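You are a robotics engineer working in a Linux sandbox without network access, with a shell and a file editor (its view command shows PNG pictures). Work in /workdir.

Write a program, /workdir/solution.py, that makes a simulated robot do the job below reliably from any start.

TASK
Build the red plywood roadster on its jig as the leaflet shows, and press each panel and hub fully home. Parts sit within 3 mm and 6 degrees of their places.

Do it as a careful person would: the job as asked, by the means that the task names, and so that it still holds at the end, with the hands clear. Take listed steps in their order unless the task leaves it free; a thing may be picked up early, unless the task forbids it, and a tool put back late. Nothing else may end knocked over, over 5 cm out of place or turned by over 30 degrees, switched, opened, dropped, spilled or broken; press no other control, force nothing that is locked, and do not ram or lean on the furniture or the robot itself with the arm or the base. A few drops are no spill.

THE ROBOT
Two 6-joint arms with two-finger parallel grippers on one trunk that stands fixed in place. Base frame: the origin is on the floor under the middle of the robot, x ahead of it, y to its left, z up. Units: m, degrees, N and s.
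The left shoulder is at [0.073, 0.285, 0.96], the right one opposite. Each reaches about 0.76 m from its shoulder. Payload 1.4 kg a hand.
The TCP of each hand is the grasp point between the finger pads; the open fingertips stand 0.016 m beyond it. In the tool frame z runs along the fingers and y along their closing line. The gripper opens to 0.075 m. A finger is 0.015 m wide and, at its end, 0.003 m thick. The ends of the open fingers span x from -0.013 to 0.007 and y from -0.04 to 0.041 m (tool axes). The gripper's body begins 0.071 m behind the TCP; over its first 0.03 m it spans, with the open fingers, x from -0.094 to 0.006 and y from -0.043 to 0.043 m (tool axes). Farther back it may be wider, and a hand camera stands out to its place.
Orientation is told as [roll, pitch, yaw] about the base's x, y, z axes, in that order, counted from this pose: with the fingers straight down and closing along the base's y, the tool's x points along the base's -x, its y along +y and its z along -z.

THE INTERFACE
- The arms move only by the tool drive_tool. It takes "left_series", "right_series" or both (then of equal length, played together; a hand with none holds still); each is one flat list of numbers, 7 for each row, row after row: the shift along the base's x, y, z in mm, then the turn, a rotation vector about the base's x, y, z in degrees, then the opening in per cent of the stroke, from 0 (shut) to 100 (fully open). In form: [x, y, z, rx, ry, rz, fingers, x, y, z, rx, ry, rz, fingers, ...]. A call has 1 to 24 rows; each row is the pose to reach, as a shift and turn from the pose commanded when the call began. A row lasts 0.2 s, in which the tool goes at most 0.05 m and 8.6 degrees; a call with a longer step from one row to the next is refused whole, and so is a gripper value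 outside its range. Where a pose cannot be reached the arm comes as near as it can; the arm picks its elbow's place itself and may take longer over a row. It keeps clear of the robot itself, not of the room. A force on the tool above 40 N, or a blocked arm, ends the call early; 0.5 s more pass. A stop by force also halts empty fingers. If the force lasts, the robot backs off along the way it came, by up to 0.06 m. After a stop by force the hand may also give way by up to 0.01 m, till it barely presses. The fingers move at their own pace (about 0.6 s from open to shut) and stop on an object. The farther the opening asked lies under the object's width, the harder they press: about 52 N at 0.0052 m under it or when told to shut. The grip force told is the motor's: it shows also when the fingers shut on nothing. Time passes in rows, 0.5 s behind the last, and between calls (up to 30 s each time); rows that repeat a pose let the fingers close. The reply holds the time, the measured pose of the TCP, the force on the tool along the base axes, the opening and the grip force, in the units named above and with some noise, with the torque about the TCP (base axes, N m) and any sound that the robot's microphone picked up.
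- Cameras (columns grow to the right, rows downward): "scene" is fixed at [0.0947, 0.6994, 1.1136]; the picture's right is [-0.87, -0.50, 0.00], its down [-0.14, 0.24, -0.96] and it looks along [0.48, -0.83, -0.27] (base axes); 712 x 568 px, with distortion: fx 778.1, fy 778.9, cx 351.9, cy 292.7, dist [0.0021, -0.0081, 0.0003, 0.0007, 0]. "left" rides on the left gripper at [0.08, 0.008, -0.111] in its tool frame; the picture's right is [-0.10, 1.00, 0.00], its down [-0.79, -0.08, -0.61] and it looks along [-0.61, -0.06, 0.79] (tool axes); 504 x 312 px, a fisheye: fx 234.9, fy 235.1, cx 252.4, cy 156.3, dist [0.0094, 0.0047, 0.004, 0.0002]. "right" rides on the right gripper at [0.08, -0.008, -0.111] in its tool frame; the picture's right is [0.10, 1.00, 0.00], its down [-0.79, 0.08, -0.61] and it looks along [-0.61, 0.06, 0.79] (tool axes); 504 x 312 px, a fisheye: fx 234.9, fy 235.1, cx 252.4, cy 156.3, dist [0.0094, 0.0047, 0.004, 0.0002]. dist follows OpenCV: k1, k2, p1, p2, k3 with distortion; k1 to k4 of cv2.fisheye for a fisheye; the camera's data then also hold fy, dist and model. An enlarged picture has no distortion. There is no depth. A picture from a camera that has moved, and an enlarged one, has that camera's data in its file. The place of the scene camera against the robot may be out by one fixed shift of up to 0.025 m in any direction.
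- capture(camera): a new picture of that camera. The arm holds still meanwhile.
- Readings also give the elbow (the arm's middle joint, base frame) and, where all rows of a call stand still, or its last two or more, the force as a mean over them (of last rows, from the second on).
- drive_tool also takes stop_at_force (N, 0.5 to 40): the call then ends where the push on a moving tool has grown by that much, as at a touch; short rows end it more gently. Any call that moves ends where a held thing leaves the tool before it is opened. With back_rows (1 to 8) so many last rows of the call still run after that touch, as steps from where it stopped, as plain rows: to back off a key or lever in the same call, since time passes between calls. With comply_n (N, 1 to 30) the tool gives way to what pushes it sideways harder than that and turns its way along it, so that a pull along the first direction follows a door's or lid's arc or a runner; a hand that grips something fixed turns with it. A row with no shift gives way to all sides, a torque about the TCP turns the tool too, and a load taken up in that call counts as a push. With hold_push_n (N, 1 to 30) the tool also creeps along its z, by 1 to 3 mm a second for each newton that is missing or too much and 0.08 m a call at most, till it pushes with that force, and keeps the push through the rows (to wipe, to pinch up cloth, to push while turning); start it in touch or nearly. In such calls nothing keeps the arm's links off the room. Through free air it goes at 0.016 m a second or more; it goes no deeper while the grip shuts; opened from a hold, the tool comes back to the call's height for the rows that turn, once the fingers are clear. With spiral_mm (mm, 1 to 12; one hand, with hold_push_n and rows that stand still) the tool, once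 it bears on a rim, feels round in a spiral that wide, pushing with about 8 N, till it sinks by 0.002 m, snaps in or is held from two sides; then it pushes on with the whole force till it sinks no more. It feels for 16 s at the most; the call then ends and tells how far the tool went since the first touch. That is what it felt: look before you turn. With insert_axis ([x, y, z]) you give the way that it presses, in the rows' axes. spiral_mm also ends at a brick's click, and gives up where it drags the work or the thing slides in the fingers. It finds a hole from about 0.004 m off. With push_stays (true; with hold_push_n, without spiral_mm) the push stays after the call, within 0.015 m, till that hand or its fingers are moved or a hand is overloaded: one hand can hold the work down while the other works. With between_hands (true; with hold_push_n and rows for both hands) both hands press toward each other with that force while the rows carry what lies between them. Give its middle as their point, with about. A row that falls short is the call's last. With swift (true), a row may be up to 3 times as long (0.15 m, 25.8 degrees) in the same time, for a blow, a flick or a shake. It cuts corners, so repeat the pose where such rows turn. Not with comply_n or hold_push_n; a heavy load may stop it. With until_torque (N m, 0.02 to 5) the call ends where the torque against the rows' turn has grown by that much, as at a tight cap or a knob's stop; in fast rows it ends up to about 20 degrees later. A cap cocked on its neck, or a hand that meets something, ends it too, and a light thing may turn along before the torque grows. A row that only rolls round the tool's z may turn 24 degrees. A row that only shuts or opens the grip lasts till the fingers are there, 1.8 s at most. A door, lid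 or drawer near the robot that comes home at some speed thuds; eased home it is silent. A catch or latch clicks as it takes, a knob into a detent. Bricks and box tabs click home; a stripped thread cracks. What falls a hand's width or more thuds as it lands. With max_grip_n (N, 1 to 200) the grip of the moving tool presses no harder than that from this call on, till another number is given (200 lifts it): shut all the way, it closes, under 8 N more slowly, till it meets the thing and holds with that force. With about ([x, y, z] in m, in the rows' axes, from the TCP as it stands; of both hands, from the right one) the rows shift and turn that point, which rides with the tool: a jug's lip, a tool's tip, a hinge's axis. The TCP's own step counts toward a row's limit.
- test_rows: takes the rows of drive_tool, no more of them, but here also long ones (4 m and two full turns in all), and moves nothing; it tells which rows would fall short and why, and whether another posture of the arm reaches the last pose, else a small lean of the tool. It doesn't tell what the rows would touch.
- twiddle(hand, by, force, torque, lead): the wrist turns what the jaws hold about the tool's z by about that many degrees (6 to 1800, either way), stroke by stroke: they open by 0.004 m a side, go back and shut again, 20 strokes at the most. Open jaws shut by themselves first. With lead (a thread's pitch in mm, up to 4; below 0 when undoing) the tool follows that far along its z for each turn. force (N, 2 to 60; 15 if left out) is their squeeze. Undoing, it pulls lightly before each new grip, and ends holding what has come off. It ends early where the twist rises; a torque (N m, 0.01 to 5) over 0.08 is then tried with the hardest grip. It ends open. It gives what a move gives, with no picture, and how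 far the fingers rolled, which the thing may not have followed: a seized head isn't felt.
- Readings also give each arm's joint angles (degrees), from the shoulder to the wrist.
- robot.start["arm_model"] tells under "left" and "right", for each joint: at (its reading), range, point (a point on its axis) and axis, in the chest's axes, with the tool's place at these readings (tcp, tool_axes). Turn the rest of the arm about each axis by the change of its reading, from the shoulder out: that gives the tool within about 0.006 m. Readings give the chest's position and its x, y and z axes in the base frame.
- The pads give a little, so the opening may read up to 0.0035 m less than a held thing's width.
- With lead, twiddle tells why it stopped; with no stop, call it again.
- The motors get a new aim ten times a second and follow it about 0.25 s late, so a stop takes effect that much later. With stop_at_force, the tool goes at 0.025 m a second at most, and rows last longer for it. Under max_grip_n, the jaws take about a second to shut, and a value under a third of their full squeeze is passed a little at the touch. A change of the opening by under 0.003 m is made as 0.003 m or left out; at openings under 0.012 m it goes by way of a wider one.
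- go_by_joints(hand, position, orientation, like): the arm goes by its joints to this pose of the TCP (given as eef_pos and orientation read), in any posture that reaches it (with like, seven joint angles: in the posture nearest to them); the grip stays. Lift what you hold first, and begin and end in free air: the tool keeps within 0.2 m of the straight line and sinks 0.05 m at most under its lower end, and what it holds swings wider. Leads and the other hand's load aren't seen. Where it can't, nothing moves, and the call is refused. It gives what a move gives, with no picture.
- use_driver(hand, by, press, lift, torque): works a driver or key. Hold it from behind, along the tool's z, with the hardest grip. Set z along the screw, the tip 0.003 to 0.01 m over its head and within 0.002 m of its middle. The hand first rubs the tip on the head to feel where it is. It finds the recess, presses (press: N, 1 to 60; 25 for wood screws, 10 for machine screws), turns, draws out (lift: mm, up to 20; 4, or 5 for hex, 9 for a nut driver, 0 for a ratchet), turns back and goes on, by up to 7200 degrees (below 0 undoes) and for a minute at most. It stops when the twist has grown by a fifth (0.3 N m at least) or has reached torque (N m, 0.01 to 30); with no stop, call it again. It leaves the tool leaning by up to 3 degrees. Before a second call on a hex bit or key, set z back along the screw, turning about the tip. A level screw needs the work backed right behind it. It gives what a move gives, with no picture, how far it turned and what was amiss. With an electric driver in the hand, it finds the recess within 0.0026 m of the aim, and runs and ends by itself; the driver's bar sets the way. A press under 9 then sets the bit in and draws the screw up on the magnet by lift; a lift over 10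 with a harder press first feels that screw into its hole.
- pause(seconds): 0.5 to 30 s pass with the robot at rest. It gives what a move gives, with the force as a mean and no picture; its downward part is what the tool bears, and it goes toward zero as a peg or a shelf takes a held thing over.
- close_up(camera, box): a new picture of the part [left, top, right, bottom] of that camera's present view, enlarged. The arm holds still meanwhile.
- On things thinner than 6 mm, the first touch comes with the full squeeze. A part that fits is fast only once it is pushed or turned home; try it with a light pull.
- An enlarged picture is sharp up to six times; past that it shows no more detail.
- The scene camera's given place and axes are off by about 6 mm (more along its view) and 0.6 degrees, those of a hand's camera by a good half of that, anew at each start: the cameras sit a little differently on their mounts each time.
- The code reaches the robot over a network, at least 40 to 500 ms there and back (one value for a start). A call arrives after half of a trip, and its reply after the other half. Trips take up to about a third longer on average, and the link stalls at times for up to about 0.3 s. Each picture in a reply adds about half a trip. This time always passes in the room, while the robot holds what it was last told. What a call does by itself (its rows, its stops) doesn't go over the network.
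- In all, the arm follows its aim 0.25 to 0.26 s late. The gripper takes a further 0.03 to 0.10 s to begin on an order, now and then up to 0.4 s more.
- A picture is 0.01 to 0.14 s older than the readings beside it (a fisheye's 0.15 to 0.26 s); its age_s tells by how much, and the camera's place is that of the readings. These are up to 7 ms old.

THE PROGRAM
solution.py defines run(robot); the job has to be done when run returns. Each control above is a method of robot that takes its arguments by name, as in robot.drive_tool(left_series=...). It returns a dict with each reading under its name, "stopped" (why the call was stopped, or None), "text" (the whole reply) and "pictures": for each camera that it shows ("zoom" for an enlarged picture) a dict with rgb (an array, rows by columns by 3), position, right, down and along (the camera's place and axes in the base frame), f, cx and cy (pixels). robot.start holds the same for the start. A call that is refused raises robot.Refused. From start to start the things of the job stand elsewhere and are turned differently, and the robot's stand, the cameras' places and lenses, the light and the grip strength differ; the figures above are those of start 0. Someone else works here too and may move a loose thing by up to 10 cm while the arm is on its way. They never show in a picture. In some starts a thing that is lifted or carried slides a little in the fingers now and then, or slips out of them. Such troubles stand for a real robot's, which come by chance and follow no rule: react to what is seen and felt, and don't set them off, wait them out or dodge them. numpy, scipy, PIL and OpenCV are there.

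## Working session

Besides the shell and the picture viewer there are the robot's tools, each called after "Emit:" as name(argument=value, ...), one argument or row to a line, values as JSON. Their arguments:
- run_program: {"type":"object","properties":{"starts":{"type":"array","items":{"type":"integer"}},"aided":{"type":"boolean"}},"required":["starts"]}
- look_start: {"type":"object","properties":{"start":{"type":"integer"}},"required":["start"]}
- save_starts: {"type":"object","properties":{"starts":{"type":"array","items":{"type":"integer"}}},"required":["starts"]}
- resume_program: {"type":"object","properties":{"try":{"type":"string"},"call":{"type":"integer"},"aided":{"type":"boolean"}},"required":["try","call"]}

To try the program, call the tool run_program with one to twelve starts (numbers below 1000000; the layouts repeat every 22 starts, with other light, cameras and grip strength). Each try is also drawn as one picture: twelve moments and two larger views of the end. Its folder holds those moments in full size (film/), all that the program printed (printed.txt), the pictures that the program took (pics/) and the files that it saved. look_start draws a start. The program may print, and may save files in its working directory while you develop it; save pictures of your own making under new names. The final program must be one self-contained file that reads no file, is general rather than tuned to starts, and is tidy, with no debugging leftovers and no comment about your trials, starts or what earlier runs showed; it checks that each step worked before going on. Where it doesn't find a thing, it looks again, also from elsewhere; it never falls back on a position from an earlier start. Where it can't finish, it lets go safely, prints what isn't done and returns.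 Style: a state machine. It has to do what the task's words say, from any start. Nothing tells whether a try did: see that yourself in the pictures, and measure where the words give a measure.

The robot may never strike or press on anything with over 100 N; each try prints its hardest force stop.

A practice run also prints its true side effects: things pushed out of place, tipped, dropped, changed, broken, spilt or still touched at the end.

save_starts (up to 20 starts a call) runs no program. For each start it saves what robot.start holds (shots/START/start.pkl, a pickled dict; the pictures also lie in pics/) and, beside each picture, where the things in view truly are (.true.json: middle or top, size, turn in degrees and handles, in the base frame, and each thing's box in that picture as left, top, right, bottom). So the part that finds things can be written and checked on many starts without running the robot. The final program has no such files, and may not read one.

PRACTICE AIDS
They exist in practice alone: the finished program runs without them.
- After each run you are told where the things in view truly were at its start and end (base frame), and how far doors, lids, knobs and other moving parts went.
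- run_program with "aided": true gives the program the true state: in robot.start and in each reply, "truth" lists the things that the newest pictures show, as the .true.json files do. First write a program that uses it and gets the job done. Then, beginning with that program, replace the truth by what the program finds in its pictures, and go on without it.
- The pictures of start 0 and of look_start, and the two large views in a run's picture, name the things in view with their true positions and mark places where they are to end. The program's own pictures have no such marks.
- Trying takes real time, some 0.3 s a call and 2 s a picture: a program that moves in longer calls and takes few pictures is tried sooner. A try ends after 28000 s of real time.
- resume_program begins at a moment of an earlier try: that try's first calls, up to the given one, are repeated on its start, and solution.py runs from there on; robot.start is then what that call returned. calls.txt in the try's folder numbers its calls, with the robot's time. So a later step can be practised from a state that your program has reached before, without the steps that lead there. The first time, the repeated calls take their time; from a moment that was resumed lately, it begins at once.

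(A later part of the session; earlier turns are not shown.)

```bash
cd /workdir && cat src/90_job.py
```

```text
# --------------------------------------------------------------------------------------------------------------- job

HOVER, LIFT = 4.0, 45.0
PUSHES, HOLD_DOWN = (10, 15, 20, 26, 32, 39, 47), 14.0
LEVEL_TOLERANCE = spread((0.5, 1.5, 0.7), (2.5, 1.0, 2.5))


class Job(Cell):
    """The state machine. Each state is a method that returns the name of the next one."""

    def __init__(self, robot):
        super().__init__(robot)
        self.state, self.places = "begin", leaflet()
        self.stock, self.built, self.pressers = [], {}, []
        self.car = self.stubs = self.place = self.part = self.route = self.home = None

    def run(self):
        while self.state:
            self.step()

    def step(self):
        self.state = getattr(self, self.state)()

    @property
    def way(self):
        return self.car.pose[:3, :3] @ self.place.way

    def seat(self, height):
        """The part's pose at a height before its home."""
        return self.car.pose @ shift(-self.place.way * height) @ self.home

    def misfit(self):
        """How the part lies against its home, in the car's axes."""
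        return difference(inverse(self.car.pose) @ self.part.pose, self.home)

    def height(self):
        return -self.misfit()[:3] @ self.place.way

    def source(self, part, push=None):
        return Site([part.pose], [0 * Z, 20 * Z, LIFT * Z], self.obstacles(part), push=push)

    def stages(self):
        """Offsets from home: where the part is let go, where it is lined up, and where it arrives over the car."""
        before = -self.way * (self.place.entry + HOVER)
        return [-self.way * self.place.loose, before, before + (60 * Z - 6 * self.way if self.place.level else 35 * Z)]

    def target(self):
        return Site(self.car.pose @ np.array(self.place.poses), self.stages(), self.obstacles(self.part),
                    0 if self.place.kind == "hub" else 3, None if self.place.level else self.way)

    def begin(self):
        for arm in self.rig.arms:
            arm.synchronise()
        self.survey()
        self.car, = self.world.carried(self.found["jig"])
        self.stubs = self.world.add(Body("stubs", None, carrier=self.car))
        self.stock = [part for holder in self.found.values() for part in self.world.carried(holder)]
        self.stock.remove(self.car)
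        for kind, body in self.found.items():
            report(kind, body.pose[:3, 3].round(), round(heading(body.pose[:, 0]), 1))
        return "choose"

    def choose(self):
        self.place = next((place for place in self.places if place not in self.built), None)
        if self.place is None:
            return "finish"
        options = []
        for self.part in [part for part in self.stock if part.name == self.place.kind]:
            route = best_route(self.rig, self.part, self.source(self.part), self.target())
            options.append((route_cost(route), self.part, route))
        cost, self.part, self.route = min(options, key=lambda option: option[0])
        report("==", self.place.name, round(cost, 1), [hold.arm.name for hold in self.route])
        self.rig.snapped, self.pressers = False, []
        return "pick"

    def watch(self, arm, landmark, part, points, wide=False):
        """Looks at a part and the landmark near it from the hand and from aside. Tells whether the part was seen."""
        seen = False
        for eye, focus in [(arm, None)] * wide + [(self.rig.overseer, points), (arm, points)]:
            view = eye.view(focus and focus())
            if landmark:
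                self.recognise([view], landmark, self.group(landmark))
            seen |= self.recognise([view], part).good
        return seen

    def around(self, pose, size):
        return apply(pose, np.array(list(itertools.product((-size, size), repeat=3))))

    def reach(self, hold, way, landmark):
        """Brings the open fingers to the part along a way."""
        part, arm, grasp = self.part, hold.arm, hold.grasp

        def goal(back):
            return shift(-way * back) @ part.pose @ grasp.approach

        arm.grip(grasp.opening)
        self.travel(arm, arm.joints_for(goal(LIFT)))
        self.watch(arm, landmark, part, lambda: part.probes, True)
        arm.move(goal(20))
        arm.servo(goal(20), spread((4, max(grasp.opening - grasp.width, 6) / 4, 4), (2, 3, 2), arm.tool.pose))
        arm.move(goal(1), speed=30)
        self.watch(arm, landmark, part, lambda: self.around(goal(-5), 22))
        arm.servo(goal(0), spread((1.5, 1.0, 1.5), (1.5, 2, 1.5), arm.tool.pose))

    def take(self, hold, way, landmark):
        """Shuts the fingers on the part."""
        part, arm, grasp = self.part, hold.arm, hold.grasp
        self.reach(hold, way, landmark)
        arm.grip(0)
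        report("== width", arm.width, grasp.width)
        if abs(arm.width + 0.6 - grasp.width) > 3:
            raise Trouble(f"the fingers missed the {part.name}")
        local = inverse(arm.tool.pose) @ part.pose @ grasp.approach @ inverse(grasp.pose)
        axis = local[:3, :3] @ grasp.pose[:3, 1]
        local = turn(np.degrees(np.cross(axis, Y))) @ local
        local = shift(0, -apply(local, grasp.pose[:3, 3])[1], 0) @ local
        self.world.put(part, arm.tool, arm.tool.pose @ local)
        self.world.shake(part, arm.tool.pose @ shift(0, 0, 12), (1.0, 0.2, 1.0), (0.7, 2, 0.7))

    def pick(self):
        arm = self.route[0].arm
        self.rest(self.rig.other(arm))
        holder = self.part.carrier
        self.take(self.route[0], -Z, holder)
        self.stock.remove(self.part)
        self.world.blur(holder, (5, 5, 0), (0, 0, 2))
        arm.withdraw(20 * Z, 30)
        arm.withdraw((LIFT - 20) * Z)
        return "carry"

    def carry(self):
        arm, planned = self.route[0].arm, self.route[0].grasp
        self.watch(arm, None, self.part, lambda: self.part.probes)
        grasp = Grasp(inverse(self.part.local), planned.width, (planned.opening - planned.width) / 2, 0)
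        report("held off plan by", difference(grasp.pose, planned.pose))
        self.route = best_route(self.rig, self.part, None, self.target(), Hold(arm, grasp, None, 0))
        report([hold.arm.name for hold in self.route], route_cost(self.route))
        return "offer" if len(self.route) == 2 else "hand_over"

    def hand_over(self):
        given, taken = self.route[:2]
        giver, part = given.arm, self.part
        self.rest(taken.arm)
        self.travel(giver, giver.joints_for(taken.pose, part))
        self.world.shake(part, giver.tool.pose @ shift(PINCH), (1, 0.05, 1), (0.3, 2, 0.3))
        self.watch(giver, None, part, lambda: part.probes)
        self.take(taken, (part.pose @ taken.grasp.pose)[:3, 2], None)
        giver.grip(given.grasp.opening)
        giver.withdraw(-BACK_OFF * giver.tool.pose[:3, 2])
        self.rest(giver)
        self.route = self.route[1:]
        return "carry"

    def observe(self, arm, wide=False):
        part = self.part
        self.world.blur(arm.play, 0.8, 0.3)
        self.world.blur(self.car, 0.1, 0.15)
        if part.carrier is arm.tool:
            self.world.shake(part, arm.tool.pose @ shift(PINCH), (0.3, 0.05, 0.3), (0.2, 0.7, 0.2))
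        return self.watch(arm, self.car, part, lambda: np.vstack([part.probes, apply(self.seat(0), part.shape.probes)]),
                          wide)

    def line_up(self, arm):
        """Brings the part just before its first gate."""
        place = self.place
        tolerance = spread((0.8, 1.2, 0.8) if place.level else (1, 1, 3), (1.2, 0.9, 0.7 + place.level))
        for _ in range(2):
            self.observe(arm)
            if arm.servo(self.seat(place.entry + HOVER - place.level), tolerance, self.part, 5) == 0:
                break

    def offer(self):
        arm, place, part = self.route[0].arm, self.place, self.part
        self.home = min(place.poses, key=lambda pose: norm(difference(self.car.pose @ pose, self.route[-1].pose)))
        self.rest(self.rig.other(arm))
        self.travel(arm, arm.joints_for(shift(self.stages()[-1]) @ self.seat(0), part))
        self.observe(arm, True)
        arm.move(self.seat(place.entry + HOVER + 1), part)
        self.line_up(arm)
        return "insert"

    def bear(self, arm, poses, force):
        """Takes the part through some poses under a light push."""
        aims = arm.bearing(poses, force, self.part, LEVEL_TOLERANCE if self.place.level else None)
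        arm.send(aims[1:] + aims[-1:] * 2)

    def advance(self, arm, height, force):
        self.bear(arm, line(self.part.pose, self.seat(height), 15), force * self.way)

    def sweep(self, arm, reach, drag, force):
        """Slides the part over its seat and on by a reach, under a push and against a drag. Tells how short it fell."""
        reach, middle = self.car.pose[:3, :3] @ reach, self.seat(self.height())
        end = shift(reach) @ middle
        poses = line(self.part.pose, middle, 8) if norm(difference(middle, self.part.pose)) > 1 else []
        self.bear(arm, [self.part.pose] + poses + line(middle, end, 5), force * self.way + drag * unit(reach))
        return (end - self.part.pose)[:3, 3] @ unit(reach)

    def pass_gate(self, arm, gate, axis):
        if self.height() > gate + 10:
            arm.move(self.seat(gate + 4), self.part, 30)
        self.advance(arm, min(self.height(), gate) - 4, 0.01)
        drag = 0.5
        for attempt in range(10):
            self.observe(arm)
            report("  gate", gate, self.misfit().round(1), arm.force)
            if self.height() < gate - 2:
                return True
            if self.place.level and abs(self.misfit()[2]) > 1.4:
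                arm.move(self.seat(gate + HOVER - 1), self.part, 30)
                self.line_up(arm)
                self.advance(arm, gate - 4, 0.01)
                continue
            sense = -np.sign(self.misfit()[:3] @ axis)
            short = self.sweep(arm, sense * (1.0 + 0.4 * attempt) * axis, drag, 2 - 0.5 * self.place.level)
            report("  swept", sense, drag, self.misfit().round(1), arm.force)
            self.advance(arm, self.height() - 2, 2.5 - 0.5 * self.place.level)
            drag = np.clip(drag + 0.2 * short, 0, 3)
        return False

    def insert(self):
        arm, place = self.route[0].arm, self.place
        for gate, axis in place.gates:
            if self.height() > gate - 2 and not self.pass_gate(arm, gate, axis):
                raise Trouble(f"the {place.name} does not go in")
        if place.kind == "wheel":
            arm.move(self.seat(2), self.part, 20)
        self.advance(arm, self.height() - 3 if place.level else 0, 1.5 if place.level else 2.5)
        self.observe(arm)
        report("  gate end", self.misfit().round(1), arm.force)
        return "let_go" if place.level else "press"

    def push(self, arm):
        """Pushes harder and harder, till the part snaps home."""
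        self.pressers.append(arm)
        for force in PUSHES:
            light, hard = (arm.bearing([arm.tool.pose], amount * self.place.push)[0] for amount in (2, force))
            if self.rig.snapped or not arm.can_aim(hard):
                break
            try:
                arm.send([*np.linspace(light, hard, 4), hard, hard, hard, *np.linspace(hard, light, 4)[1:], light])
            except Trouble:
                arm.synchronise()
            report("== push", force, self.rig.snapped, self.misfit().round(1), arm.width)
        self.world.loosen(self.car, *LYING, 0.3)

    def press(self):
        self.push(self.route[0].arm)
        return "let_go"

    def let_go(self):
        arm, part, place = self.route[0].arm, self.part, self.place
        if place.kind == "hub":
            self.advance(arm, self.height(), 0.7)
        else:
            arm.relax()
            self.observe(arm)
        self.world.put(part, self.stubs if place.level else self.car,
                       self.seat(0 if self.rig.snapped else max(self.height(), 0)), 0.1, 0.1)
        arm.grip(self.route[0].grasp.width + (4 if place.kind == "hub" else 6))
        if place.kind == "hub":
            arm.send(arm.bearing(line(arm.tool.pose, shift(14 * Z) @ arm.tool.pose, 20), 0.7 * self.way))
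        arm.withdraw(LIFT * Z)
        return "check"

    def check(self):
        arm, part, place = self.route[0].arm, self.part, self.place
        self.world.loosen(self.car, *LYING, 0.7)
        if not self.rig.snapped:
            self.world.blur(part, (1, 2, 1) if place.level else 1.5, 5 if place.level else 2)
        seen = self.observe(arm, True)
        report("== final", place.name, seen, self.rig.snapped, self.misfit().round(1))
        if place.kind != "wheel" and not self.rig.snapped and len(self.pressers) < 3:
            return "press_hub" if place.kind == "hub" else "press_again"
        self.built[place] = part
        return "choose"

    def press_again(self):
        """Takes a panel that stands in its slots anew, with a grasp that is chosen for pushing."""
        site = self.source(self.part, self.way)
        holds = [hold for arm in self.rig.arms for hold in site.holds(arm, GRASPS[self.part.name], 1)]
        if not holds:
            raise Trouble(f"the {self.place.name} is out of reach")
        self.route = [min(holds, key=lambda hold: hold.cost + 3 * self.pressers.count(hold.arm))]
        self.rest(self.rig.other(self.route[0].arm))
        self.take(self.route[0], -Z, self.car)
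        return "press"

    def hold_down(self, arm, busy):
        """Bears on one of the covers, well away from the bodies that will be busy with the car."""
        site, options = Site([self.car.pose], [6 * Z, LIFT * Z], self.obstacles(), 0, -Z), []
        for x in (-82, -58, 64, 88):
            choices = list(touches((x, 0, 50), -Z, 0))
            for lean in (0, 0.25, 0.45):
                for hold in site.holds(arm, [touch for touch in choices if -arm.side * touch.pose[1, 2] >= lean], 5):
                    bodies = arm.phantom(arm.joints_for(hold.pose @ hold.grasp.pose), 0)
                    options.append((hold.cost + 200 / max(clearance(bodies, busy, 100), 1), hold.grasp.pose))
        cost, spot = min(options, key=lambda option: option[0], default=(np.inf, None))
        report("== hold down", cost, spot is not None and spot[:3, 2:].T)
        if cost > 30:
            raise Trouble("there is no room to hold the car down")
        arm.grip(0)
        self.travel(arm, arm.joints_for(shift(LIFT * Z) @ self.car.pose @ spot))
        self.recognise([arm.view()], self.car, self.group(self.car))
        arm.move(shift(2 * Z) @ self.car.pose @ spot)
        light, hard = (arm.bearing([self.car.pose @ spot], -force * Z)[0] for force in (1, HOLD_DOWN))
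        arm.send([light, light, *np.linspace(light, hard, 5), hard])

    def press_hub(self):
        """One hand holds the car down while the fingertips of the other push the hub along its stub."""
        part, out = self.part, -self.way
        offsets = [0 * Z, 14 * out, 14 * out + LIFT * Z]
        site = Site([self.car.pose @ shift(self.home[:3, 3])], offsets, self.obstacles(part), 0, self.way)
        choices = list(touches(Z - 3 * self.place.way, self.place.way, 16))
        holds = [hold for arm in self.rig.arms for hold in site.holds(arm, choices, 1)]
        if not holds:
            raise Trouble(f"the {self.place.name} is out of reach")
        hold = min(holds, key=lambda hold: hold.cost)
        arm, helper, self.route = hold.arm, self.rig.other(hold.arm), [hold]
        report("== press hub", arm.name, hold.cost, hold.grasp.pose[:3, :3].T.ravel())

        def goal(height):
            return shift(out * height) @ self.car.pose @ shift(self.home[:3, 3]) @ hold.grasp.pose

        self.rest(helper)
        arm.grip(hold.grasp.width)
        self.travel(arm, arm.joints_for(shift(LIFT * Z) @ goal(14)))
        self.observe(arm, True)
        arm.move(goal(self.height() + 6))
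        self.hold_down(helper, arm.phantom(arm.joints, arm.width))
        for _ in range(2):
            self.observe(arm)
            if arm.servo(goal(self.height() + 3), spread((1.2, 1.5, 1.2), 3), None, 5) == 0:
                break
        report("== before", self.misfit().round(1), difference(arm.tool.pose, goal(self.height())).round(1))
        aims = arm.bearing(line(arm.tool.pose, goal(self.height() - 2), 15), 0.5 * self.way, None, spread((0.7, 1.5, 0.7), 5))
        arm.send(aims + aims[-1:] * 2)
        aims = arm.bearing(line(arm.tool.pose, goal(1), 10), 4 * self.way)
        arm.send(aims + aims[-1:] * 2)
        self.world.put(part, self.stubs, self.seat(2), (0.3, 3, 0.3), 2)
        self.observe(arm)
        report("== touched", self.misfit().round(1), difference(arm.tool.pose, goal(0)).round(1), arm.force, helper.force)
        self.push(arm)
        report("== pushed", difference(arm.tool.pose, goal(0)).round(1), arm.force, helper.force)
        arm.relax()
        arm.withdraw(10 * out, 30)
        helper.relax()
        helper.withdraw(LIFT * Z)
        self.rest(helper)
        arm.withdraw(LIFT * Z)
        if self.rig.snapped:
            self.world.put(part, self.stubs, self.seat(0), 0.1, 0.1)
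        return "check"

    def finish(self):
        for arm in self.rig.arms:
            self.rest(arm)
        return None


def run(robot):
    Job(robot).run()
```

```bash
cd /workdir && cat src/10_geometry.py src/30_models.py src/50_world.py src/55_kinematics.py
```

```text
"""Builds the red plywood roadster on its jig.

Lengths are in mm, angles in degrees, poses are 4 x 4 matrices in the base frame.

Every part is known as a cut-out of plywood. The hand cameras match these shapes against their pictures, which tells
where a hand truly is, how a part lies in the fingers and whether it has gone home. The arms are steered on that.
"""
import itertools

import cv2
import numpy as np
from scipy.spatial.transform import Rotation

# ---------------------------------------------------------------------------------------------------------- geometry

X, Y, Z = np.eye(3)
ROW_TIME = 0.2


def turn(vector):
    """The pose that turns by a rotation vector."""
    pose = np.eye(4)
    pose[:3, :3] = cv2.Rodrigues(np.radians(np.asarray(vector, float)))[0]
    return pose


def shift(x, y=None, z=None):
    pose = np.eye(4)
    pose[:3, 3] = x if y is None else (x, y, z)
    return pose


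def frame(u, v, origin=(0, 0, 0)):
    """The pose whose first two axes are u and v."""
    pose = shift(origin)
    pose[:3, :3] = np.array([u, v, np.cross(u, v)], float).T
    return pose


def inverse(pose):
    result = np.eye(4)
    result[:3, :3] = pose[:3, :3].T
    result[:3, 3] = -pose[:3, :3].T @ pose[:3, 3]
    return result


def apply(pose, points):
    return np.asarray(points, float) @ pose[:3, :3].T + pose[:3, 3]


def twist(motion, pivot):
    """The pose that turns by motion[3:] about the pivot and shifts it by motion[:3]."""
    return shift(pivot + motion[:3]) @ turn(motion[3:]) @ shift(-pivot)


def difference(to, start):
    """Shift and rotation vector that take one pose to another."""
    rotation = Rotation.from_matrix(to[:3, :3] @ start[:3, :3].T)
    return np.r_[to[:3, 3] - start[:3, 3], rotation.as_rotvec(degrees=True)]


def moved(pose, motion):
    return twist(np.asarray(motion, float), pose[:3, 3]) @ pose


def line(start, goal, speed):
    """The poses on the straight way to a goal, one for each row of a move at a speed."""
    step = difference(goal, start)
    count = int(max(norm(step[:3]), 3 * norm(step[3:])) / (speed * ROW_TIME)) + 2
    return [moved(start, step * (k + 1) / count) for k in range(count)]


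def norm(vectors):
    return np.linalg.norm(vectors, axis=-1)


def unit(vectors):
    return vectors / np.maximum(norm(vectors), 1e-12)[..., None]


def heading(vector):
    return np.degrees(np.arctan2(vector[1], vector[0]))


def spread(shifts, turns, axes=None):
    """Covariance of a motion, from standard deviations along and about the axes of a pose."""
    deviations = np.r_[np.ones(3) * shifts, np.ones(3) * turns]
    basis = np.kron(np.eye(2), np.eye(3) if axes is None else axes[:3, :3])
    return basis @ np.diag(deviations ** 2) @ basis.T


def whitening(covariance):
    """The matrix that measures a motion in standard deviations."""
    return np.linalg.cholesky(np.linalg.inv(covariance)).T


# ------------------------------------------------------------------------------------------- the kit and the workplace
# The car's frame has x from nose to tail and its origin in the middle of the floor's top face. A part's own frame is
# parallel to it when the part is in place.

TABLE_HEIGHT, FLOOR_HEIGHT, POCKET_HEIGHT, STAND_HEIGHT = 740.0, 26.0, 7.0, 14.0
ACROSS, ALONG = frame(Y, Z), frame(X, Z)
AXLES, TRACK, AXLE_HEIGHT, STUB_END = (-70, 70), 33, 8, 59.5
RADIATOR_X, FRONT_WALL_X, WINDSCREEN_X, REAR_WALL_X, TAILBOARD_X = STATIONS = (-103, -36, -14, 46, 103)


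def slot(u, edge, bottom, edge_beyond=None):
    """The corners of a chamfered slot that opens at an edge, counter-clockwise round the panel."""
    sign = np.sign(edge - bottom)
    beyond = edge if edge_beyond is None else edge_beyond
    return [(u + sign * 4.8, edge), (u + sign * 3.2, edge - sign * 1.6), (u + sign * 3.2, bottom),
            (u - sign * 3.2, bottom), (u - sign * 3.2, beyond - sign * 1.6), (u - sign * 4.8, beyond)]


def lengthwise(half):
    """An outline that is symmetric about u, from (half width, u) pairs."""
    return [(u, v) for v, u in mirrored(half)]


def mortise(u, half_width):
    return rectangle(u - 3.27, u + 3.27, -half_width - 0.27, half_width + 0.27)


def chassis_shape():
    floor = arc(109, 31, 5, 0, 90, 4) + arc(-109, 31, 5, 90, 180, 4)
    axle = mirrored([(44, 0), (44, 3), (57.9, 3), (STUB_END, 4.6), (STUB_END, 11.4), (57.9, 13), (44, 13), (44, 20)]
                    + slot(TRACK, 20, 11))
    bumper = lengthwise([(38, -114), (42.5, -113), (42.5, -118.4), (14, -125.2)])
    return Shape(Slab(floor + [(-u, -v) for u, v in floor], [mortise(x, 8) for x in STATIONS], pose=shift(0, 0, -3)),
                 *[Slab(axle, pose=shift(x, 0, 0) @ ACROSS) for x in AXLES],
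                 Slab(bumper, face=BLACK, pose=shift(0, 0, -3)),
                 block(10.3, 31.6, -26.6, 26.6, 0, 12, LEATHER), block(31.6, 37.8, -26.6, 26.6, 0, 27.2, LEATHER))


def jig_shape():
    stops = [(-132.8, -125, -14, 14), (116, 124, -14, 14), (-21.8, 21.8, 36.8, 42), (-21.8, 21.8, -42, -36.8)]
    return Shape(block(-108, 108, -30, 30, 0, FLOOR_HEIGHT - 6, BEECH), block(-134, 146, -20, 20, 0, 5, BEECH),
                 *[block(*stop, 0, FLOOR_HEIGHT - 2, BEECH) for stop in stops])


def side_shape():
    door = [(15.2 + 17.2 * u, 36 - 8.3 * v) for u, v in arc(0, 0, 1, 0, 180, 9)]
    outline = ([(-113, 0)] + slot(AXLES[0], 0, 11) + slot(AXLES[1], 0, 11)
               + [(119, 0), (125.5, 10), (126.8, 19), (123.5, 28.4), (119.8, 32.2), (112.2, 36)]
               + slot(TAILBOARD_X, 36, 22) + slot(REAR_WALL_X, 36, 22) + door + [(-4, 40)] + slot(WINDSCREEN_X, 40, 22)
               + [(-21.6, 40), (-24.6, 36)] + slot(FRONT_WALL_X, 36, 22) + slot(RADIATOR_X, 36, 22) + [(-113, 36)])
    return Shape(Slab(outline, prints=[(circle(14, 17, 7.5), WHITE)], face=RED, pose=ALONG))


FEET = [(6.4, -5), (8, -3.4), (8, 0)] + slot(TRACK, 0, 22, 8) + [(43, 8), (43, 34)]


def cross_shape(tab, holes=(), prints=(), face=PALE):
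    outline = mirrored(FEET + [(40, 37), (30, 38), (27, 44), (tab, 44), (tab, 50.4), (tab - 1.6, 52)])
    return Shape(Slab(outline, holes, prints, face=face, pose=ACROSS))


def lamps(radius, colour):
    return [(circle(u, 30, radius, 16), colour) for u in (-TRACK, TRACK)]


def windscreen_shape():
    outline = mirrored(FEET + [(39, 39), (33.2, 74.5), (31, 79), (26.7, 82), (0, 84)])
    return Shape(Slab(outline, [mirrored([(28, 52), (25, 74), (0, 76)])], pose=ACROSS))


def wheel_shape():
    ring = [(circle(0, 0, 24.65, 48), WHITE), (circle(0, 0, 23.5, 48), BLACK)]
    return Shape(Slab(circle(0, 0, 28, 48), [circle(0, 0, 6.2)], ring, face=BLACK, pose=ALONG))


SHAPES = {
    "chassis": chassis_shape(),
    "side": side_shape(),
    "wall": cross_shape(15, holes=[circle(0, 22, 8)]),
    "radiator": cross_shape(10, face=BLACK, prints=lamps(5.3, YELLOW) + [
        (rectangle(u - 0.85, u + 0.85, 6, 38), METAL) for u in range(-18, 19, 6)]),
    "tailboard": cross_shape(6, face=RED, prints=lamps(4, ORANGE) + [(rectangle(-16, 16, 14, 26), WHITE)]),
    "windscreen": windscreen_shape(),
    "engine cover": Shape(Slab(lengthwise([(22.3, -44.5), (24.3, -42.5), (28, -10.5), (28, 42.5), (26, 44.5)]),
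                               [mortise(-33.5, 10), mortise(33.5, 15)], [(rectangle(-27.5, 27.5, -5, 5), WHITE)],
                               face=RED)),
    "rear deck": Shape(Slab(lengthwise([(26, -40), (28, -38), (28, 16), (18, 38), (0, 40)]),
                            [mortise(-30, 15), mortise(27, 6)],
                            [(circle(-2, 0, 17, 32), BLACK), (circle(-2, 0, 9), RED)], face=RED)),
    "wheel": wheel_shape(),
    "hub": Shape(Slab(circle(0, 0, 13, 32), [rectangle(-3.2, 3.2, -5.2, 5.2)], pose=ALONG)),
    "side rack": Shape(block(-35, 35, -130, 130, 0, 18, BEECH)),
    "panel rack": Shape(block(-52, 52, -105, 105, 0, 17.7, BEECH)),
    "wheel rack": Shape(block(-56, 56, -110, 110, 0, 15.7, BEECH)),
    "cover stand": Shape(block(-32, 32, -19, 19, 0, STAND_HEIGHT, BEECH)),
    "deck stand": Shape(block(-32, 32, -19, 19, 0, STAND_HEIGHT, BEECH)),
    "jig": jig_shape(),
    "table": Shape(block(150, 1100, -800, 800, TABLE_HEIGHT - 30, TABLE_HEIGHT, TABLE)),
}


def pocket(kind, x, y, z, yaw=0):
    return kind, shift(x, y, POCKET_HEIGHT + z) @ turn(yaw * Z)


POCKETS = {
    "jig": [("chassis", shift(0, 0, FLOOR_HEIGHT))],
    "cover stand": [("engine cover", shift(0, 0, STAND_HEIGHT + 3))],
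    "deck stand": [("rear deck", shift(0, 0, STAND_HEIGHT + 3))],
    "side rack": [pocket("side", x, 7, 0, -90) for x in (-21, 21)],
    "panel rack": [pocket("radiator", -38, 50, 5), pocket("tailboard", -38, -50, 5), pocket("wall", 0, 50, 5),
                   pocket("wall", 0, -50, 5), pocket("windscreen", 39, 0, 5)],
    "wheel rack": [pocket("wheel", x, y, 28, 90) for x in (0, 42) for y in (-45, 45)]
                  + [pocket("hub", -42, y, 13, 90) for y in (-90, -30, 30, 90)],
}
LYING, STANDING = ((0.5, 0.5, 0.05), (0.1, 0.1, 0.5)), (0.4, 0.8)


def finger_shape(sign):
    levels = [(-4, 5.5, 0, 1.7, 16), (-7, 7, 0, 1.75, 14.5), (-28, 8.1, 0, 6.4, -13.9), (-37, 8.3, 0.8, 10.5, -24),
              (-57, 8.6, 1.7, 15.4, -36), (-94, 9, 3, 22.7, -54), (-94, 9, 3, 22.7, -62)]
    back = [(-11, -9, 1.9, 2.3, 10), (-48, -37, 3.5, 9, -24), (-90, -80, 4, 16, -45)]
    pieces = []
    for rectangles, sharp in ((levels, True), (back, False)):
        rectangles = [(x0, x1, sign * y0, sign * y1, z) for x0, x1, y0, y1, z in rectangles]
        pieces += [Taper(first, second, HAND, sharp) for first, second in zip(rectangles, rectangles[1:])]
    return Shape(*pieces)


SHAPES.update({
    "finger": finger_shape(1),
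    "thumb": finger_shape(-1),
    "palm": Shape(block(-94, 9, -44, 44, -101, -61, HAND), block(-74, -14, -30, 30, -200, -101, HAND)),
    "forearm": Shape(block(-40, 275, -42, 42, 15, 100, HAND)),
    "wrist": Shape(block(-35, 110, -45, 45, -40, 75, HAND)),
    "mount": Shape(block(-14, 80, -8, 8, -126, -114, HAND),
                   Slab(rectangle(-11.5, 11.5, -11.5, 11.5), thickness=23, face=HAND, rim=HAND, sharp=False,
                        pose=shift(87, 0, -120) @ turn(-37.6 * Y))),
})
# ------------------------------------------------------------------------------------------------------------- world

class World:
    """The bodies known so far, with one covariance over the errors of their poses, each in the body's own frame."""

    def __init__(self):
        self.bodies, self.covariance = [], np.zeros((0, 0))
        self.table = self.add(Body("table", SHAPES["table"]))

    @property
    def scene(self):
        return [body for body in self.bodies if body.shape is not None]

    def add(self, body, shifts=0, turns=0):
        self.bodies.append(body)
        self.covariance = np.pad(self.covariance, (0, 6))
        self.blur(body, shifts, turns)
        return body

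    def remove(self, body):
        for child in self.carried(body):
            self.remove(child)
        self.covariance = np.delete(np.delete(self.covariance, self.rows(body), 0), self.rows(body), 1)
        self.bodies.remove(body)

    def carried(self, carrier):
        return [body for body in self.bodies if body.carrier is carrier]

    def rows(self, body):
        start = 6 * self.bodies.index(body)
        return slice(start, start + 6)

    def blur(self, body, shifts, turns, keep=1.0):
        """Adds doubt about a body's pose along and about its own axes, keeping a share of what was known."""
        rows = self.rows(body)
        self.covariance[rows] *= keep
        self.covariance[:, rows] *= keep
        self.covariance[rows, rows] += spread(shifts, turns)

    def shake(self, body, about, shifts, turns):
        """Adds doubt about a body's pose along and about the axes of another pose."""
        link = np.linalg.inv(body.effect(about[:3, 3]))
        self.covariance[self.rows(body), self.rows(body)] += link @ spread(shifts, turns, about) @ link.T

    def loosen(self, body, shifts, turns, keep):
        """Lets a body that wanders round its usual pose forget part of where it was."""
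        body.local = moved(body.usual, keep * difference(body.local, body.usual))
        self.blur(body, *(np.sqrt(1 - keep ** 2) * np.asarray(size) for size in (shifts, turns)), keep)

    def put(self, body, carrier, pose, shifts=0.05, turns=0.05):
        body.carrier = carrier
        body.pose = pose
        self.blur(body, shifts, turns, keep=0)

    def effect(self, body, pivot):
        """How the errors of a body and its carriers move the body, as a motion about the pivot."""
        matrix = np.zeros((6, len(self.covariance)))
        while body is not None:
            matrix[:, self.rows(body)] = body.effect(pivot)
            body = body.carrier
        return matrix

    def doubt(self, body, against, pivot):
        link = self.effect(body, pivot) - self.effect(against, pivot)
        return link @ self.covariance @ link.T + spread(0.05, 0.02), link

    def match(self, views, anchor, bodies=None):
        """Matches a body, or some that it carries, to views from one camera. Nothing is changed yet."""
        bodies, camera = bodies or [anchor], views[0].camera
        local, pivot = anchor.local, np.mean([body.middle for body in bodies], 0)

        def move(pose):
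            anchor.pose = pose @ anchor.pose

        fit = align(views, self.scene, bodies, move, pivot, self.doubt(anchor, camera, pivot)[0])
        fit.anchor, fit.camera, fit.pivot, fit.seen = anchor, camera, pivot, inverse(camera.pose) @ anchor.pose
        anchor.local = local
        return fit

    def accept(self, fit):
        """Shares out what a match has shown among all the poses that were in doubt."""
        doubt, link = self.doubt(fit.anchor, fit.camera, fit.pivot)
        gain = self.covariance @ link.T @ np.linalg.inv(doubt)
        about = shift(fit.pivot)
        for _ in range(3):
            motion = difference(fit.camera.pose @ fit.seen @ inverse(fit.anchor.pose) @ about, about)
            for body, error in zip(self.bodies, (gain @ motion).reshape(-1, 6)):
                if error.any():
                    body.correct(error)
        self.covariance -= gain @ (doubt - fit.doubt) @ gain.T
        self.covariance = (self.covariance + self.covariance.T) / 2
# -------------------------------------------------------------------------------------------------------- kinematics

SIDES = {"left": 1, "right": -1}
LOWEST, HIGHEST = np.array([-148, -88, 2, -88, 2, -118.0]), np.array([173, 118, 175, 88, 178, 118.0])
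SHOULDER, UPPER_ARM, FOREARM, WRIST, TOOL = np.array([60, 300, 960.0]), 264, (245, 0, 60), 74, (166.3, 0, -44)
STRAIGHT = np.degrees(np.arctan2(FOREARM[2], FOREARM[0]))
FLANGE = frame(-Z, Y, TOOL)
DOWN = frame(-X, Y)


def links(side, joints):
    """The poses of an arm's six joints, and of its TCP."""
    swing = shift(SHOULDER * (1, side, 1)) @ turn(-side * joints[0] * Z)
    shoulder = swing @ shift(20, 0, 0) @ turn(joints[1] * Y)
    elbow = shoulder @ shift(0, 0, UPPER_ARM) @ turn((joints[2] - 90) * Y)
    pitch = elbow @ shift(FOREARM) @ turn(joints[3] * Y)
    yaw = pitch @ shift(WRIST, 0, 0) @ turn(side * (joints[4] - 90) * Z)
    roll = yaw @ turn(-side * joints[5] * X)
    return np.array([swing, shoulder, elbow, pitch, yaw, roll, roll @ FLANGE])


def forward(side, joints):
    return links(side, joints)[-1]


def jacobian(side, joints, point):
    """The shift of a point that rides with the tool, and its turn, for one degree of each joint."""
    poses = links(side, joints)[:6]
    axes = poses[np.arange(6), :3, [2, 1, 1, 1, 2, 0]] * np.array([-side, 1, 1, 1, side, -side])[:, None]
    return np.c_[np.radians(np.cross(axes, point - poses[:, :3, 3])), axes].T


def backward(side, poses):
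    """The joints for one pose or many, NaN where the arm is too short."""
    across, along, position = poses[..., :3, 0], poses[..., :3, 2], poses[..., :3, 3]
    x, y, z = np.moveaxis(position - TOOL[0] * along + TOOL[2] * across - SHOULDER * (1, side, 1), -1, 0)
    swing = np.arctan2(y, x)
    out = np.stack([np.cos(swing), np.sin(swing), 0 * swing], -1)
    aside = np.cross(Z, out)
    yaw = np.arcsin(np.clip(np.sum(along * aside, -1), -1, 1))
    pitch = (np.arctan2(-along[..., 2], np.sum(along * out, -1)) + np.pi / 2) % (2 * np.pi) - np.pi / 2
    radius, height = np.hypot(x, y) - 20 - WRIST * np.cos(pitch), z + WRIST * np.sin(pitch)
    length = norm(FOREARM)
    cosine = (radius ** 2 + height ** 2 - UPPER_ARM ** 2 - length ** 2) / (2 * UPPER_ARM * length)
    bend = np.arccos(np.where(np.abs(cosine) < 1, cosine, np.nan))
    lean = np.arctan2(radius, height) - np.arctan2(length * np.sin(bend), UPPER_ARM + length * cosine)
    up = out * np.sin(pitch)[..., None] + Z * np.cos(pitch)[..., None]
    roll = np.arctan2(np.sum(poses[..., :3, 1] * up, -1), -np.sum(across * up, -1))
    joints = np.stack([-side * swing, lean, bend, pitch - lean - bend, side * yaw, -side * roll], -1)
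    return np.degrees(joints) + (0, 0, STRAIGHT, 90 - STRAIGHT, 90, 0)


def slack(joints):
    """How many degrees the joints are from a limit, a stretched elbow or a folded wrist."""
    margins = np.minimum(joints - LOWEST, HIGHEST - joints) - (0, 0, STRAIGHT + 4, 0, 10, 0)
    return np.nan_to_num(margins.min(-1), nan=-99)


class Linkage(Body):
    """The end of an arm on its stand. Its errors are the offsets of the six joints from their readings."""

    def __init__(self, side, stand, joints, reading):
        super().__init__("linkage", None, carrier=stand)
        self.side, self.offsets = side, np.zeros(6)
        self.read(joints, reading)

    def at(self, joints):
        return forward(self.side, joints + self.offsets)

    def read(self, joints, reading):
        self.joints, self.reading = joints, reading
        self.local = self.at(joints) @ inverse(forward(self.side, joints)) @ reading

    def effect(self, pivot):
        stand = self.carrier.pose
        rates = jacobian(self.side, self.joints + self.offsets, apply(inverse(stand), pivot))
        return np.kron(np.eye(2), stand[:3, :3]) @ rates

    def correct(self, error):
        self.offsets = self.offsets + error
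        self.read(self.joints, self.reading)
```

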